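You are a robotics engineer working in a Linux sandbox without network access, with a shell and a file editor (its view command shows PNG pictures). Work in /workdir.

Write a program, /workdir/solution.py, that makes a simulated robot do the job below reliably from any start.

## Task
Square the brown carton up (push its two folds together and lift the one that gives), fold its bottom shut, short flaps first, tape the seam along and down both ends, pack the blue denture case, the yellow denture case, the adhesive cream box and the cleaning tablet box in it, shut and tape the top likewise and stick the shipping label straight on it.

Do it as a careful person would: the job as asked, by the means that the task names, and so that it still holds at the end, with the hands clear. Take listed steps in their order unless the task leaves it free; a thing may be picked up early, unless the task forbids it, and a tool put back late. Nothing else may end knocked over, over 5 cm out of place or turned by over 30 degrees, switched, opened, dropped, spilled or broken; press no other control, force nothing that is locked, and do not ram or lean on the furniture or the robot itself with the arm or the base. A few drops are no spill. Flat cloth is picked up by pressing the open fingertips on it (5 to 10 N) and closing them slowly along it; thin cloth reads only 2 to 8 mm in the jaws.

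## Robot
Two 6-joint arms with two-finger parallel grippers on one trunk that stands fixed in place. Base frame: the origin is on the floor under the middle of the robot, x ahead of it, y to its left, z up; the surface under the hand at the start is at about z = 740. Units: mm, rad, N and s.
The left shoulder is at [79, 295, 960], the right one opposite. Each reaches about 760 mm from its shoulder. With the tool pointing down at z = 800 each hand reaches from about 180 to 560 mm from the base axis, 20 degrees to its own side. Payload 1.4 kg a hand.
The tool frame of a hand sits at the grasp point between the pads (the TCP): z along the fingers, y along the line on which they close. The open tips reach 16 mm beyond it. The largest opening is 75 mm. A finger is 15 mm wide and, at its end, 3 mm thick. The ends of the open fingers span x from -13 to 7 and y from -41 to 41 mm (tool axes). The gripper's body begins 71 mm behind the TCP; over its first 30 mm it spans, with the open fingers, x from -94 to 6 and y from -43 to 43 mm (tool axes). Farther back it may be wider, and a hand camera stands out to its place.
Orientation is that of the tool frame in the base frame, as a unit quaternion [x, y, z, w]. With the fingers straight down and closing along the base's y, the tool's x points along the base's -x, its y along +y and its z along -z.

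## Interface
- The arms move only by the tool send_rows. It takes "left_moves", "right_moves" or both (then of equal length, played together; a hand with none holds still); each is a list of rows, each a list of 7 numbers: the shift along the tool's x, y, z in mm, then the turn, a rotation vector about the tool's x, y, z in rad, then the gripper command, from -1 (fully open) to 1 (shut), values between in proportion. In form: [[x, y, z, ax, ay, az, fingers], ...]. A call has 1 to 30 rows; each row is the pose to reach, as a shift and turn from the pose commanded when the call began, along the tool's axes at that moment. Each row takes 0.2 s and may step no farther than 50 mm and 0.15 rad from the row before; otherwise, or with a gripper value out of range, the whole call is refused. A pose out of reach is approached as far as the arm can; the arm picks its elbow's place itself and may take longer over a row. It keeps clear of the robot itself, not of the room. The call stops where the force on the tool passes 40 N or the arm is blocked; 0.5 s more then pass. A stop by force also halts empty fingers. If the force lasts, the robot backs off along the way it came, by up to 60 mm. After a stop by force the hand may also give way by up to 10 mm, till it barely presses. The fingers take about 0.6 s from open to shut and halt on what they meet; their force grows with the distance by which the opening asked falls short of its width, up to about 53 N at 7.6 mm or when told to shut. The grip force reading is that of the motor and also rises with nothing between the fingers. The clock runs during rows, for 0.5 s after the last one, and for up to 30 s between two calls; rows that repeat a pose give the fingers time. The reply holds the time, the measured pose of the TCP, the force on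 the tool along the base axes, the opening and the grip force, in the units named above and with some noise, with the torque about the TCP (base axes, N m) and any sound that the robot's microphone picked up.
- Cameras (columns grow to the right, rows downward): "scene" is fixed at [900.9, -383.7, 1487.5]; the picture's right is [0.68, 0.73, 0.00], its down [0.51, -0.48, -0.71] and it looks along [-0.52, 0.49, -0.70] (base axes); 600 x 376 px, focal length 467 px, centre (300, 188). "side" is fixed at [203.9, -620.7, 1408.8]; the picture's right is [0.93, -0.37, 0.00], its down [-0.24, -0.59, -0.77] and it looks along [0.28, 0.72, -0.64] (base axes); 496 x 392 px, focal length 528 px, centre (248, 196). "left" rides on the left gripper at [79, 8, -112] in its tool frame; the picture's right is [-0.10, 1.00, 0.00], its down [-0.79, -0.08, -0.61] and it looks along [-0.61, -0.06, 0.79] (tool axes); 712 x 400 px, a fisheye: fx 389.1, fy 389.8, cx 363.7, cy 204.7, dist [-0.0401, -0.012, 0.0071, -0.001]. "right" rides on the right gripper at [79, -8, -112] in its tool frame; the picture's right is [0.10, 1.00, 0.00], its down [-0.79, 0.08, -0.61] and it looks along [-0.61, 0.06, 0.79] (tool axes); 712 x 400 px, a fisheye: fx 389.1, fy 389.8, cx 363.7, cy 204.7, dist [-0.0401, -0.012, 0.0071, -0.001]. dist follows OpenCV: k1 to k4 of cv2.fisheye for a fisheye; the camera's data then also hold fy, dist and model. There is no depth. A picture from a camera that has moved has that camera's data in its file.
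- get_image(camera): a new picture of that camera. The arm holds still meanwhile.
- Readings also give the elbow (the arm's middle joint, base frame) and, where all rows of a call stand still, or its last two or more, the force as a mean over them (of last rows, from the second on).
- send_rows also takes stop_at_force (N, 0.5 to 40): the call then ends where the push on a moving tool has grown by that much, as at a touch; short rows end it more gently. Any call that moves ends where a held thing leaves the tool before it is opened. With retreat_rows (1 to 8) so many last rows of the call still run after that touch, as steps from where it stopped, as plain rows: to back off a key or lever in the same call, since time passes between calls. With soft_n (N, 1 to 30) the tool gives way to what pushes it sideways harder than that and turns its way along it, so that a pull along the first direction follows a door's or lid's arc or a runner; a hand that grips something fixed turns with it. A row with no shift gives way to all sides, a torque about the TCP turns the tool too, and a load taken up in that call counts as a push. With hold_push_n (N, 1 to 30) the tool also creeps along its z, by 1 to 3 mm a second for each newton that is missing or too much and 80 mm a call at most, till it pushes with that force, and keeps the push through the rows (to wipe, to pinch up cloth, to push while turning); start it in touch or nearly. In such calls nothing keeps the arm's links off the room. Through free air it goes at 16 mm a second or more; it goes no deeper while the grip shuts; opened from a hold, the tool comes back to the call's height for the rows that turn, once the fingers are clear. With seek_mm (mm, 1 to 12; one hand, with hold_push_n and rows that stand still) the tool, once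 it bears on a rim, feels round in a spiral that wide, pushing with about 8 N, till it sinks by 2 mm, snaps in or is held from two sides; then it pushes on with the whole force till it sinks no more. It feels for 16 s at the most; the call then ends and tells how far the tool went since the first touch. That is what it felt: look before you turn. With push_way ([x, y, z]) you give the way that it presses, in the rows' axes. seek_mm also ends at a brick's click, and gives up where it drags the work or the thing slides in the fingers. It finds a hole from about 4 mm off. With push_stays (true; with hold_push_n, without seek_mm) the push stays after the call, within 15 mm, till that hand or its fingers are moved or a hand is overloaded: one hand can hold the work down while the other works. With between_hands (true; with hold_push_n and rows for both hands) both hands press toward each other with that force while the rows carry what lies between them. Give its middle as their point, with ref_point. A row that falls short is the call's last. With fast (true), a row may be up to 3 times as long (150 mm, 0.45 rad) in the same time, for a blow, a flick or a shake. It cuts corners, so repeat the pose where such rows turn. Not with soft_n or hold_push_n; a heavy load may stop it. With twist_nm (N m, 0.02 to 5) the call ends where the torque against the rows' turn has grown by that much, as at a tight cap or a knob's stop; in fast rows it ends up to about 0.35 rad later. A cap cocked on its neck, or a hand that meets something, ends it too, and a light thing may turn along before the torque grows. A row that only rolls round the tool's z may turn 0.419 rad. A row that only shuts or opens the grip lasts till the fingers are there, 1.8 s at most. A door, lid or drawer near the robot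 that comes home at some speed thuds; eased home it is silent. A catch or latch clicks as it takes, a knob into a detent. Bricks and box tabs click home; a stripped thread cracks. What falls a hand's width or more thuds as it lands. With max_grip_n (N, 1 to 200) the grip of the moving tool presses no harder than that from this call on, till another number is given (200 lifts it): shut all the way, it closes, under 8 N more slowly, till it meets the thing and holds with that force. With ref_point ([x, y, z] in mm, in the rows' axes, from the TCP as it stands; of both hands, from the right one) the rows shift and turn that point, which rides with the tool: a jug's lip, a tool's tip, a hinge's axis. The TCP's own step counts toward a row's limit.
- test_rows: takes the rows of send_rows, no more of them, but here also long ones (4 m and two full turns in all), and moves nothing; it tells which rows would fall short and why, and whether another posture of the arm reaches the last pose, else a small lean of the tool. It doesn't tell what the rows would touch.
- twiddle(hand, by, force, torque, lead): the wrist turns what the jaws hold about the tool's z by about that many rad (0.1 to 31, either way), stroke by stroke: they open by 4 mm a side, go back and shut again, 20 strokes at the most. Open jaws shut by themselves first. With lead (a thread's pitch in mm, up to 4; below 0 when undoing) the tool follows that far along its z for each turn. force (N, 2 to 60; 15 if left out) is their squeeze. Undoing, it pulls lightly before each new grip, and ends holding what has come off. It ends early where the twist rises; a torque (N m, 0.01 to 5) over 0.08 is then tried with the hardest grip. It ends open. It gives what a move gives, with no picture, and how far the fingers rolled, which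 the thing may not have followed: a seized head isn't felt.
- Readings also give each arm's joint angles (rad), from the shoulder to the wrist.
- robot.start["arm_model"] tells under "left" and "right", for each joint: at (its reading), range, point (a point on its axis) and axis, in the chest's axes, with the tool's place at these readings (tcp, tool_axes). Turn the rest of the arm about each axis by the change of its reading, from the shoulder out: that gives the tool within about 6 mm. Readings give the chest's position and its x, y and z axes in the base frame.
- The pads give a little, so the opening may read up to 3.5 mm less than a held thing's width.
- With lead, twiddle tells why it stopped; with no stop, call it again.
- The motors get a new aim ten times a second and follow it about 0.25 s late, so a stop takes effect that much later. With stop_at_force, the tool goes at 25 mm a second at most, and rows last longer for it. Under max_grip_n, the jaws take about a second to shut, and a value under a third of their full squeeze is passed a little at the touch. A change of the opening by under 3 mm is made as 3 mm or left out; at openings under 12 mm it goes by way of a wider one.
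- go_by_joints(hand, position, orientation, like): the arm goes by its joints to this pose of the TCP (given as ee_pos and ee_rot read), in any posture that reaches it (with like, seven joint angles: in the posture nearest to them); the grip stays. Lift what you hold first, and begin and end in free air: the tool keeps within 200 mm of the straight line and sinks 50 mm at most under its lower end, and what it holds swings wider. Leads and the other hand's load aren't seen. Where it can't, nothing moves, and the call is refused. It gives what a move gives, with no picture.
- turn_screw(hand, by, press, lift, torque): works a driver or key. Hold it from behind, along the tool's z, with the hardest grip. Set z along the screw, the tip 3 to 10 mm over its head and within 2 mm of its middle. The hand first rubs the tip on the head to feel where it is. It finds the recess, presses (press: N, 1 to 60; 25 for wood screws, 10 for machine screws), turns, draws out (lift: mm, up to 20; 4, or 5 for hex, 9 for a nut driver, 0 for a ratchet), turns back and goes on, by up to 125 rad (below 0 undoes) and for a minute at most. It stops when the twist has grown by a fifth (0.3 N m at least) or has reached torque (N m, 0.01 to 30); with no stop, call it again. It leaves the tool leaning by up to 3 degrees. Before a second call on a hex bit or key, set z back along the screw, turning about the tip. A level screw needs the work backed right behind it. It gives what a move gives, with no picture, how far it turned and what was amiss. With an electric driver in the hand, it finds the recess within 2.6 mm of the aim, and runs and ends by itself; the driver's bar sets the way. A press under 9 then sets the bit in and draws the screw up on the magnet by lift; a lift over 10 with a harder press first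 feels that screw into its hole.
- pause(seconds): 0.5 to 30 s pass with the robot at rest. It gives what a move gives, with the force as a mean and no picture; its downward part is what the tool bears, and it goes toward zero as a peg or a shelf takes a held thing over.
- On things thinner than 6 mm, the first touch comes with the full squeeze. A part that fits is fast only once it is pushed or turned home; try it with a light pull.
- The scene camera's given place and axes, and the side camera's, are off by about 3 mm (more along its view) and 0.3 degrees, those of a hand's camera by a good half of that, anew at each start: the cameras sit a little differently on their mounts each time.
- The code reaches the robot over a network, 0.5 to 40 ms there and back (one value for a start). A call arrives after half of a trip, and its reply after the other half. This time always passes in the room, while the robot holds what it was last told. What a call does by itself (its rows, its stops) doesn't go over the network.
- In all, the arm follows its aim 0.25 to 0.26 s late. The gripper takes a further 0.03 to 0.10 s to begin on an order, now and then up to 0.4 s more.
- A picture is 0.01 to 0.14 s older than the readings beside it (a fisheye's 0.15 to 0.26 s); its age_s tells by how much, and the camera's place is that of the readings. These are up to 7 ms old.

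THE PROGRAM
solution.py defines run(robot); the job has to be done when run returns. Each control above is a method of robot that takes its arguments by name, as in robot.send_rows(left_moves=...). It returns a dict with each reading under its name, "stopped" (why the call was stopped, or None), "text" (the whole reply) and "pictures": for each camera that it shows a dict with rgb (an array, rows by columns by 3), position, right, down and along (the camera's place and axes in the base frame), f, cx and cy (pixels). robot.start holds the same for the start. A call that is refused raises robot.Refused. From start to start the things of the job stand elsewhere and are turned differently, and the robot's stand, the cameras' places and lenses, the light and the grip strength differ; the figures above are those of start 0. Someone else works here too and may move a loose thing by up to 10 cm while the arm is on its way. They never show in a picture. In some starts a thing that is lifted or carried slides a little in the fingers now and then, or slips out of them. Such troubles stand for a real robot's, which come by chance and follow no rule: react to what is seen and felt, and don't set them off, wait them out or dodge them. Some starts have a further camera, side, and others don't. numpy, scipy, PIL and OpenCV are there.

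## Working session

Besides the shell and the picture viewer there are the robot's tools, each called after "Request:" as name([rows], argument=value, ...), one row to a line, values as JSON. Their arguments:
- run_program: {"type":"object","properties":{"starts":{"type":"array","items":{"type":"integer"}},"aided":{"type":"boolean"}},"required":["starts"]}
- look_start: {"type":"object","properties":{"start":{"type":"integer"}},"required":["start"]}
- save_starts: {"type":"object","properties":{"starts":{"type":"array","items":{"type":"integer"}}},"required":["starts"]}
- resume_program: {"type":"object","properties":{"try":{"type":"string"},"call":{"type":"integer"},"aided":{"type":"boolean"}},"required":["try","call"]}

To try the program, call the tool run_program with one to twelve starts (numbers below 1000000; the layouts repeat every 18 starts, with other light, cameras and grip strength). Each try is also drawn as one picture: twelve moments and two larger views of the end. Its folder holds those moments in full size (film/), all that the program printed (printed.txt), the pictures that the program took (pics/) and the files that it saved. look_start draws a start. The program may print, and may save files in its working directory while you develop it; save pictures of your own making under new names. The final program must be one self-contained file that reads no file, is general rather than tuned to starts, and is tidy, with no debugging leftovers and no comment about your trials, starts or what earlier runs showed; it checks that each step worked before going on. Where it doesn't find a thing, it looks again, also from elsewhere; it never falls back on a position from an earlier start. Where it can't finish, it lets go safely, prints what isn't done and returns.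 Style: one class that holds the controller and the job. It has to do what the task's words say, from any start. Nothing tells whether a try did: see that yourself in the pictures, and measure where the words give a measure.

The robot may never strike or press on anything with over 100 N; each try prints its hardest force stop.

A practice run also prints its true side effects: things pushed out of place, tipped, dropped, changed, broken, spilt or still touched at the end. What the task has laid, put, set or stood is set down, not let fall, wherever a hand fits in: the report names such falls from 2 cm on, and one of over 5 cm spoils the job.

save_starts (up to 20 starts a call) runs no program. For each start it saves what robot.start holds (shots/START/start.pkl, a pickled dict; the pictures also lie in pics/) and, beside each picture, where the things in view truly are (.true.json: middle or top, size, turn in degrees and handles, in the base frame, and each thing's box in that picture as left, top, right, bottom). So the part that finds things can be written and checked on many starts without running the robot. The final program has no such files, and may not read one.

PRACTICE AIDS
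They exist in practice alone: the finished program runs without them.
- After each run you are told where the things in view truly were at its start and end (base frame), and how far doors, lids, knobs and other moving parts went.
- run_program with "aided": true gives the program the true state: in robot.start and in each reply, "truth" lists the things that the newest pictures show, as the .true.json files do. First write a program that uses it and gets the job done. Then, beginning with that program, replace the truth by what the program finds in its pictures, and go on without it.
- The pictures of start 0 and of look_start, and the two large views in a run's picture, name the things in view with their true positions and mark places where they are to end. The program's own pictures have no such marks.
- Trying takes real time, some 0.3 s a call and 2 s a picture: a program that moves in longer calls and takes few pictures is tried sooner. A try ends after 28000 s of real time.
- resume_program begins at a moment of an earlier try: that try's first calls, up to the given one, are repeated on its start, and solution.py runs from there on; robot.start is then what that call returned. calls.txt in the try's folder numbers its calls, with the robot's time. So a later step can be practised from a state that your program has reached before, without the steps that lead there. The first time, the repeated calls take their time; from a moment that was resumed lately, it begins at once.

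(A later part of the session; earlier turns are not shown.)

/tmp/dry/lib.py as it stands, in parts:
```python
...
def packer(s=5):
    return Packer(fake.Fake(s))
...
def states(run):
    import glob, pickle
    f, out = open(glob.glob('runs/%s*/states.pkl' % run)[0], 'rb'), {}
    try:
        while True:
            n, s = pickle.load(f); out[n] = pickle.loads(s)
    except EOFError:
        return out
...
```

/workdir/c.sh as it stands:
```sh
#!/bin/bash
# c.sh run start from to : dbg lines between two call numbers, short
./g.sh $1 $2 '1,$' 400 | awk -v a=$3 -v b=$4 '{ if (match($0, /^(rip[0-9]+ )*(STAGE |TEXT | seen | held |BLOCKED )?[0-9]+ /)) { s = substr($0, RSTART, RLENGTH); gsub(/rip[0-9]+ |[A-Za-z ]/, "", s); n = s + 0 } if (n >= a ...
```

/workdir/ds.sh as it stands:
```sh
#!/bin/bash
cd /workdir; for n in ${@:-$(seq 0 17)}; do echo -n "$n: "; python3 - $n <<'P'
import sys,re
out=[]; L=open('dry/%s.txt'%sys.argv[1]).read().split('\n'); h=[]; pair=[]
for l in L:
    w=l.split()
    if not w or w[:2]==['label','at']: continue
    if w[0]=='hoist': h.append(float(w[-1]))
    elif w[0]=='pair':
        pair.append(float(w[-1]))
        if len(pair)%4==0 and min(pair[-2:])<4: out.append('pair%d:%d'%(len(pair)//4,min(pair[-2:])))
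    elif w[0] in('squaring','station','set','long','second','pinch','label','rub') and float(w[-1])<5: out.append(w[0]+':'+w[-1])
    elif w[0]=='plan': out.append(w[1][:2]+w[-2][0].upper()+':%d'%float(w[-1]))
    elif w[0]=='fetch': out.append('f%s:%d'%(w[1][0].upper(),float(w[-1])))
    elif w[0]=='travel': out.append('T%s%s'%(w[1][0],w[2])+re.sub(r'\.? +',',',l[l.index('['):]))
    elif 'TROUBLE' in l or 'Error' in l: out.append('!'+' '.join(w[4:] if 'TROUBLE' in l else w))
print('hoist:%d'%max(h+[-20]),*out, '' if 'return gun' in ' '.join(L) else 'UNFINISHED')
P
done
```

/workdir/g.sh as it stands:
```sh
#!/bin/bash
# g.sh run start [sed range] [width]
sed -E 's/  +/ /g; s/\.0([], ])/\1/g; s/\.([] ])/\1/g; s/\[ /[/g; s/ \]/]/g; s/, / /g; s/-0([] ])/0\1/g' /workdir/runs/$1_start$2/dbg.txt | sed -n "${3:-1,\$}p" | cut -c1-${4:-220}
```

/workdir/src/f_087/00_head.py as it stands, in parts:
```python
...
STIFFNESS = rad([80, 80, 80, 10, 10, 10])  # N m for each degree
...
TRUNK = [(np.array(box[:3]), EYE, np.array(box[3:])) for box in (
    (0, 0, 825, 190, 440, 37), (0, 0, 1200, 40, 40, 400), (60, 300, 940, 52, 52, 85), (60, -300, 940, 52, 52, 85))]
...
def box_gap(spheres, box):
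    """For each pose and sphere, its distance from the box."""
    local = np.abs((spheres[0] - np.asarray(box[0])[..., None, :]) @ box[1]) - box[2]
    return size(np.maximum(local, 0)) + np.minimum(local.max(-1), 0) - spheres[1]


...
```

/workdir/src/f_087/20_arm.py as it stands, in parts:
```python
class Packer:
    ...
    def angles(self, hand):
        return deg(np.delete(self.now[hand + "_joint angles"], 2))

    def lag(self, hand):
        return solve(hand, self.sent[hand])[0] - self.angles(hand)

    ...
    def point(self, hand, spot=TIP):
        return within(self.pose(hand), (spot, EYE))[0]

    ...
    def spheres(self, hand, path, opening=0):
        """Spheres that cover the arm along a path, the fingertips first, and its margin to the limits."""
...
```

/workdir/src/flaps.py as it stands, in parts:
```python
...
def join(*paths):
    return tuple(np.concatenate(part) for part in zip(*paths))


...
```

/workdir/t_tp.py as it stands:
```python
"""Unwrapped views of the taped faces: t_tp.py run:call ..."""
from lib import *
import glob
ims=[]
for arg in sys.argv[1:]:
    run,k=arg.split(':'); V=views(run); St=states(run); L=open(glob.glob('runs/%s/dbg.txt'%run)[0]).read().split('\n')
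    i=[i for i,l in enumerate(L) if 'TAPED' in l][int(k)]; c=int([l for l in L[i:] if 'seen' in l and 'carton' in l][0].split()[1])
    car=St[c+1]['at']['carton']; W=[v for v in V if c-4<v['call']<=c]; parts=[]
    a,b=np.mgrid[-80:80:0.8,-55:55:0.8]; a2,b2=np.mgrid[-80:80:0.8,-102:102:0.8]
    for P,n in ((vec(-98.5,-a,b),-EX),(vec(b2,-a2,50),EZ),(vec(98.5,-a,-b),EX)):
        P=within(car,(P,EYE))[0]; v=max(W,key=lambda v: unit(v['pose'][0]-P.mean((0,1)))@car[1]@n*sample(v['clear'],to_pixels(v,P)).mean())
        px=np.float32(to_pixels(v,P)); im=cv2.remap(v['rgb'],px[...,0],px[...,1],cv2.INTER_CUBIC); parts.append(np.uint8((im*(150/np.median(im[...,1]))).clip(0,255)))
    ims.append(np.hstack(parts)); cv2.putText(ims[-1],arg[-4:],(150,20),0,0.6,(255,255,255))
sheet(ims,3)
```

View /workdir/v/a.png

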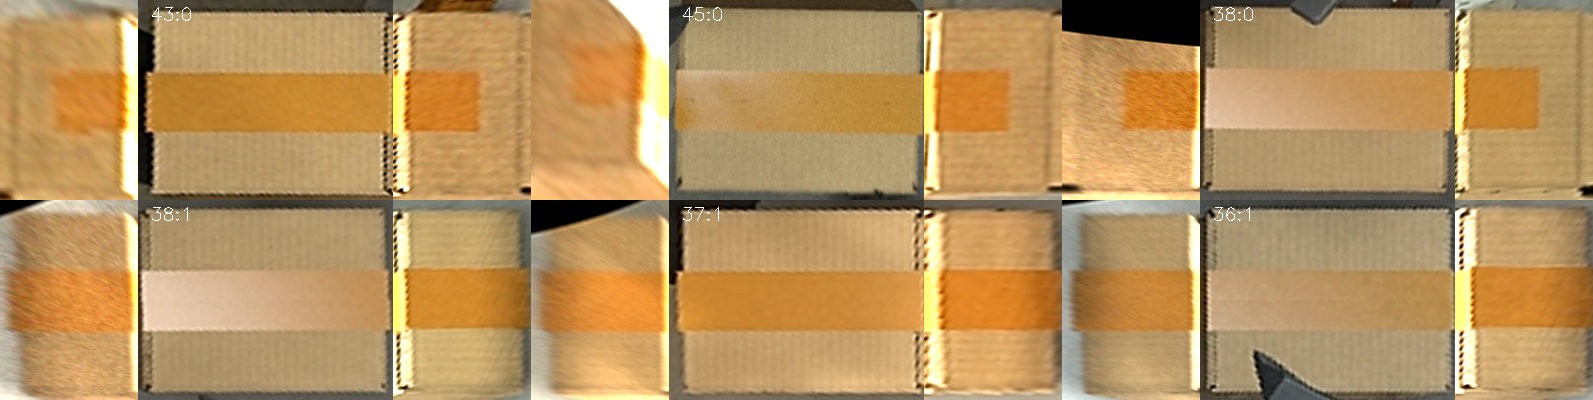

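```bash
cd /workdir; ./c.sh 087 53 196 240 | cut -c1-190; echo; ./c.sh 087 39 186 232 | cut -c1-190; cat t_st.py
```

```text
 seen 204 carton q96 [399 1 859] 17 err [1 0 0] [0 0 1] shear -2.6 +0 flaps [0 0 0 -8] [0 1 1 0]
STAGE 204 306s the long flaps don't stay folded
STAGE 204 306s the long flaps don't stay out
pair left [-17.6 0.1 0.5] 19.5
pair right [39.1 -0.1 -0.1] 19.0
pair left [-17.5 0.3 0.8] 19.5
pair right [39.1 -0.1 -0.1] 19.0
210 spread bbf=-40 Fbf=-40 lw=87 [403 3 901] -162 |l [4 93 76] e [-1 -1 0] 1 F [0 1 1] |r [12 -95 78] e [2 2 1] 1 F [-1 -1 2]
 seen 219 carton q96 [397 1 859] 18 err [1 0 0] [0 0 0] shear -3.9 +0 flaps [0 -15 0 -16] [2 1 0 1]
STAGE 219 332s the short flaps don't stay folded
pair left [-4.5 -36.5 -116.4 -6.9 12.7] 10.1
pair right [17.3 2.8 137.5 -6.4 23.3] 12.0
pair left [-4.4 -37.2 -115.7 -11.4 10.8] 10.0
pair right [18.7 3.3 145.2 -8 16] 13.4
BLOCKED 224 31.8 2.6
225 short -20 bbf=-15 Fbf=-14 lw=86 [431 4 907] -177 t91 |l [134 -7 120] e [18 -7 26] 6 F [-2 -3 -9] |r [-118 0 92] e [-2 0 -2] 1 F [0 0 0]
 seen 234 carton q89 [409 11 859] 3 err [2 0 0] [0 0 0] shear -7.3 +0 flaps [-1 -15 0 -16] [28 1 16 -1]
STAGE 234 383s the short flaps don't stay folded
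pair left [12.1 -6.8 65.1 -4.8 16.1] -5.2
pair right [37.2 20.8 71.6 -9 1.3] 9.2
pair left [12.2 1.5 88.1 1.3 -11.9] -9.8
pair right [25.2 15.3 123.6 -11.1 8.4] 9.3
travel left -8 [46 39 34 28 11 -2 -5]

 seen 187 carton q94 [359 108 859] 106 err [3 -2 0] [0 0 0] shear -1.6 -1 flaps [0 0 0 -4] [-1 -2 3 -1]
station [382.9 70.4 25.8] 24.4
STAGE 187 279s the carton doesn't get to its place
set [382.9 70.4 25.8] right 19.8
watch left [390.5 28.6 -46.5 117] 13.1
193 gripped bbf=-4 Fbf=-1 lw=88 [363 111 901] -74 |r [291 97 948] e [1 0 1] 0 F [-1 -1 2]
MOVED 194 adhesive cream box [-9 -13 0] 2 [445 306]
196 set bbf=-4 [384 75 901] -154 |r [361 141 948] e [-1 2 1] 0 F [0 0 0]
 seen 206 carton q93 [384 74 859] 26 err [2 -2 0] [0 0 1] shear -0.8 +0 flaps [0 -1 0 -4] [-1 -1 0 0]
STAGE 206 318s the long flaps don't stay folded
STAGE 206 318s the long flaps don't stay out
pair left [-7.8 0.1 0.8] 19.8
pair right [30.1 -0.2 -0.1] 19.2
pair left [-8.7 -4.4 0.9] 19.6
pair right [29.6 0 -0.6] 19.2
212 spread bbf=-40 Fbf=-41 lw=87 [388 73 901] -153 |l [10 94 76] e [3 0 1] 1 F [0 -1 0] |r [8 -96 75] e [0 -1 -1] 2 F [0 0 2]
 seen 221 carton q94 [384 71 859] 26 err [2 -3 0] [0 0 0] shear -2.2 +0 flaps [0 -15 0 -15] [0 -2 0 -1]
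STAGE 221 348s the short flaps don't stay folded
pair left [-2.8 -28 -109.6 -4.3 11.2] 12.0
pair right [20.1 4.9 164.3 -15.2 10.7] 9.1
pair left [-3.9 -30.6 -111.8 -7.2 13.1] 11.3
pair right [16.7 6.5 150.8 -7.4 15.8] 12.5
BLOCKED 225 28.2 3.3
226 short -20 bbf=-15 Fbf=-15 lw=87 [420 76 914] -155 t91 |l [135 -6 114] e [19 -6 21] 6 F [-2 -2 -10] |r [-114 3 93] e [2 3 -1] 1 F [-1 0 1]
from lib import *
import sys
st = states(sys.argv[1]); b = packer()
for n in range(int(sys.argv[2]), int(sys.argv[3]) + 1):
    if n not in st: continue
    vars(b).update(st[n]); b.now = st[n]['was']
    b.show("", sys.argv[4] if len(sys.argv) > 4 else "lr", (vec(*map(float, sys.argv[5].split(',')[:3])), turn(EZ, float(sys.argv[5].split(',')[3]))) if len(sys.argv) > 5 else None)
```

```bash
cd /workdir && cat > t_why.py <<'E'
"""t_why.py run hand from to: where the hand is against its goal, and the closest things (model)."""
from lib import *
st = states(sys.argv[1]); hand=sys.argv[2]; b = packer()
NAMES=['fing']*26+['plate']*9+['motor']*4+['boom']*8+['cam']
for n in range(int(sys.argv[3]), int(sys.argv[4]) + 1):
    vars(b).update(st[n]); b.now = st[n]['was']; car=b.at['carton']
    if n>int(sys.argv[3]) and st[n-1]['was']['time']==b.now['time']: continue
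    out=[]
    for pose in b.pose(hand), b.goal[hand]:
        sp=b.spheres(hand,pose,b.now[hand+'_opening']); names=NAMES+['load']*len(b.carried[hand])+['j5','j5b','elbow','upper']+['fore']*5
        near=sorted((box_gap(sp,box).min(),'%s%d-%s%d'%(k[:6],i,names[box_gap(sp,box).argmin()],box_gap(sp,box).argmin())) for k,v in {**b.things,'trunk':TRUNK}.items() for i,box in enumerate(v))[:2]
        out.append(' '.join('%s:%d'%(t,g) for g,t in near))
    print(n,((b.point(hand)-car[0])@car[1]).round()+0,'e',((b.pose(hand)[0]-b.goal[hand][0])@car[1]).round()+0,'q',b.angles(hand).round()+0,'T',STIFFNESS*b.lag(hand),*out[:1],'o%d'%b.now[hand+'_opening'])
E
python3 t_why.py 087_start53 left 220 225 | sed 's/\. / /g; s/  */ /g';  python3 t_why.py 087_start39 left 222 226| sed 's/\. / /g; s/  */ /g'; for s in 36 37 38 40 43 45 46 49; do grep -A4 "short flaps don't" runs/087_start$s/dbg.txt | grep "pair left" | sed -n 2p; done
```

```text
220 [138 2 120.] e [ 9 3 27.] q [ 21 48 37 77 53 -92.] T [ 1.3 5.2 -1.1 0.3 0.1 -0.1] carton1-fing5:37 trunk2-upper51:56 o0
221 [138 2 120.] e [ 9 2 26.] q [ 21 48 38 77 53 -92.] T [ 1.3 5.2 -1.2 0.4 0.1 -0.1] carton1-fing5:37 trunk2-upper51:56 o0
222 [138 2 120.] e [ 9 2 26.] q [ 21 48 38 77 53 -92.] T [ 1.3 5.2 -1.2 0.4 0.1 -0.1] carton1-fing5:37 trunk2-upper51:56 o0
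223 [143 -5 119.] e [14 -5 26.] q [ 21 50 35 77 53 -92.] T [1.9 6.2 1.8 0.6 0.1 0 ] carton1-fing5:41 trunk2-upper51:57 o0
224 [134 -7 120.] e [17 -6 26.] q [ 22 45 43 72 53 -91.] T [2.1 4.1 3.1 0.6 0.1 0.2] carton1-fing5:33 trunk2-upper51:54 o0
225 [134 -7 120.] e [17 -6 26.] q [ 22 45 43 72 53 -91.] T [2.1 4.1 3.1 0.6 0.1 0.2] carton1-fing5:33 trunk2-upper51:54 o0
222 [135 0 115.] e [ 6 1 21.] q [ 14 38 53 79 59 -97.] T [ 0.2 5.1 -1.6 0.4 -0.1 -0.1] carton1-fing5:30 trunk2-upper51:51 o0
223 [135 0 115.] e [ 6 1 21.] q [ 14 38 53 79 59 -97.] T [ 0.2 5.1 -1.6 0.4 -0.1 -0.1] carton1-fing5:30 trunk2-upper51:51 o0
224 [141 -6 112.] e [12 -5 19.] q [ 14 40 50 80 58 -97.] T [ 0.8 5.3 1.9 0.5 -0.1 -0 ] carton1-fing5:34 trunk2-upper51:52 o0
225 [135 -7 114.] e [18 -6 21.] q [ 15 37 55 77 58 -97.] T [ 2 3.4 3.6 0.5 -0.1 0.2] carton1-fing5:30 trunk2-upper51:50 o0
226 [135 -6 114.] e [18 -6 21.] q [ 15 37 55 77 58 -97.] T [ 2 3.4 3.6 0.5 -0.1 0.2] carton1-fing5:29 trunk2-upper51:50 o0
pair left [  -0.8  -37.  -109.4  -13.8    7.5] 10.1
pair left [  -1.6  -38.1 -113.   -12.9    7.5] 9.3
pair left [  -3.3  -34.2 -114.1  -10.5   17.9] 10.4
pair left [   0.5  -38.2 -111.5  -10.9    6.5] 5.8
pair left [   2.   -37.  -111.4  -10.3    7.5] 6.2
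pair left [  -2.7  -39.3 -115.3   -9.4   11.5] 9.6
pair left [  -2.7  -35.5 -113.8  -11.3    9. ] 10.4
pair left [  -1.5  -38.7 -111.9   -8.1    9.9] 9.7
```

```bash
cd /workdir && python3 t_why.py 087_start53 left 209 238 | sed 's/\. / /g; s/  */ /g' | cut -c1-100 | awk 'NR%2==1'; sed -n '219,224p' runs/087_start53/calls.txt | cut -c1-300; ls runs/087_start53 runs/087_start53/pics | head -12
```

```text
209 [ 4 71 83.] e [-1 1 -2.] q [ 38 23 81 66 105 53.] T [ 0.2 -1.3 0.4 -0.1 0 -0 ] carton2-fing0:-1 
211 [ 4 80 83.] e [-1 1 -1.] q [ 32 8 103 44 93 50.] T [ 0.3 1 -1.3 0.1 0.1 0 ] carton2-fing3:2 cart
213 [-31 144 184.] e [-1 0 -1.] q [ 3 3 103 68 42 43.] T [-0.5 -0.3 0.4 0.1 -0.2 -0.1] trunk2-upper5
215 [-31 144 185.] e [-1 0 0.] q [ 3 3 103 68 42 43.] T [-0.5 -0.3 0.4 0 -0.1 -0.1] trunk2-upper51:5
221 [138 2 120.] e [ 9 2 26.] q [ 21 48 38 77 53 -92.] T [ 1.3 5.2 -1.2 0.4 0.1 -0.1] carton1-fing5:
223 [143 -5 119.] e [14 -5 26.] q [ 21 50 35 77 53 -92.] T [1.9 6.2 1.8 0.6 0.1 0 ] carton1-fing5:41
225 [134 -7 120.] e [17 -6 26.] q [ 22 45 43 72 53 -91.] T [2.1 4.1 3.1 0.6 0.1 0.2] carton1-fing5:3
227 [132 -3 121.] e [14 -2 27.] q [ 22 44 45 72 53 -91.] T [1.3 2.6 1 0.4 0.1 0.1] trunk2-upper51:53
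229 [-30 149 190.] e [ 0 -1 -1.] q [ 1 1 105 67 40 47.] T [-0.4 -0.9 0.5 -0 -0.1 0 ] trunk2-upper51:
235 [142 -10 98.] e [ 4 -4 3.] q [ 29 60 18 84 97 115.] T [ 0.1 3.3 -4.9 0.5 0 0 ] carton2-fing24:41
237 [139 -8 85.] e [ 1 -2 -10.] q [ 29 63 14 88 96 115.] T [ 0.1 -1.3 1.1 -0.1 0.1 0 ] carton2-fing2
219 333.0 s get_image
220 345.1 s send_rows
221 350.7 s send_rows
222 354.7 s send_rows
223 355.4 s send_rows
224 356.1 s send_rows
runs/087_start53:
calls.txt
dbg.txt
film
film.png
pics
printed.txt
solution.py
states.pkl
views.pkl

runs/087_start53/pics:
```

```bash
cd /workdir && ./ds.sh 2>&1 | tail -60; wc -l f/*; ps aux | grep python | head
```

```text
0: hoist:13 clR:9 blL:-5 fL:8 Tl-37[15,11,9,7,6,2,8.] blR:7 yeL:-15 fL:3 Tl-26[12,18,21,20,16,3,6.] yeL:9 adR:11 
1: hoist:13 yeL:0 clR:-20 fR:-7 clR:4 blL:-22 fL:5 blL:8 adR:11 
2: hoist:-5 Tl-26[15,32,39,28,23,23,31.] clR:10 blL:6 yeL:-10 fL:-10 adR:11 
3: hoist:0 Tl-22[15,26,50,41,27,26,25.] blL:10 yeL:9 clL:-44 fL:-10 Tl-10[-4,1,9,18,28,32,-6.] clR:9 adL:11 long:4.7 
4: hoist:14 Tl-22[22,44,55,52,52,27,15.] clR:-2 fR:1 clR:10 yeR:-18 fR:-18 Tr-6[,47,47,41,41,37,8,-13.] blL:-29 fL:2 blL:4 adL:0 Tl-11[46,38,29,21,13,5,-4.] 
5: hoist:9 blL:9 clR:4 yeL:-9 fL:-11 adR:11 long:0.4 
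6: hoist:-6 yeL:10 clR:10 blL:9 adR:11 
7: hoist:16 Tl-27[26,33,40,55,56,53,13.] clR:11 blL:-24 fL:7 blL:6 yeL:-37 fR:-11 yeR:10 adR:11 rub:3.5 Tl-7[45,51,47,29,8,-3,-5.] 
8: hoist:4 yeL:8 blL:5 clL:-3 fL:9 clL:10 adR:11 label:-5.7 
9: hoist:11 Tl-24[30,39,51,57,54,55,16.] pinch:-6.3 Tl-5[45,56,55,49,37,22,-5.] blL:-3 fL:8 blL:3 clR:-23 fR:-23 Tr-6[,46,43,51,40,22,8,-16.] yeL:-34 fL:-1 yeL:10 adR:11 
10: hoist:9 blL:9 clR:-1 yeL:-16 fL:7 yeL:11 adR:11 
11: hoist:5 yeL:4 blL:-6 fL:7 blL:9 clL:-14 fL:-1 clL:0 adR:11 Tl-10[46,37,29,21,12,4,-4.] 
12: hoist:-20 squaring:-19.7 station:-12.4 pair2:-5 Tl-4[46,44,38,29,15,5,-5.] station:-12.4 pinch:-15.5 pinch:-19.0 yeL:11 clL:11 blL:9 adL:9 station:-5.3 label:0.1 Tl0[25,25,25,20,10,1,-7.] 
13: hoist:8 blL:6 yeL:3 clL:-26 fL:-17 clR:3 adR:-11 fR:-6 adR:11 
14: hoist:7 yeL:5 blL:-3 fL:0 clR:-5 fL:6 clL:5 adR:10 
15: hoist:-14 squaring:-4.6 clR:10 blL:4 yeL:2 adR:11 
16: hoist:10 yeL:8 clR:5 blL:5 adR:11 
17: hoist:11 pinch:-7.1 yeR:0 clR:0 blL:-25 fL:2 blL:4 adR:10 rub:-3.7 Tl-7[45,50,46,27,7,-3,-5.] 
   260 f/00_head.py
   179 f/05_things.py
   121 f/10_see.py
   279 f/20_arm.py
   163 f/30_look.py
   119 f/35_find.py
   153 f/40_square.py
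   207 f/50_close.py
    59 f/55_turn.py
   131 f/60_gun.py
   118 f/70_pack.py
    83 f/80_label.py
    44 f/85_job.py
    31 f/dev0.py
    82 f/dev1.py
  2029 total
agent    11073  0.0  0.0   4320  2656 ?        S    04:07   0:00 grep python
```

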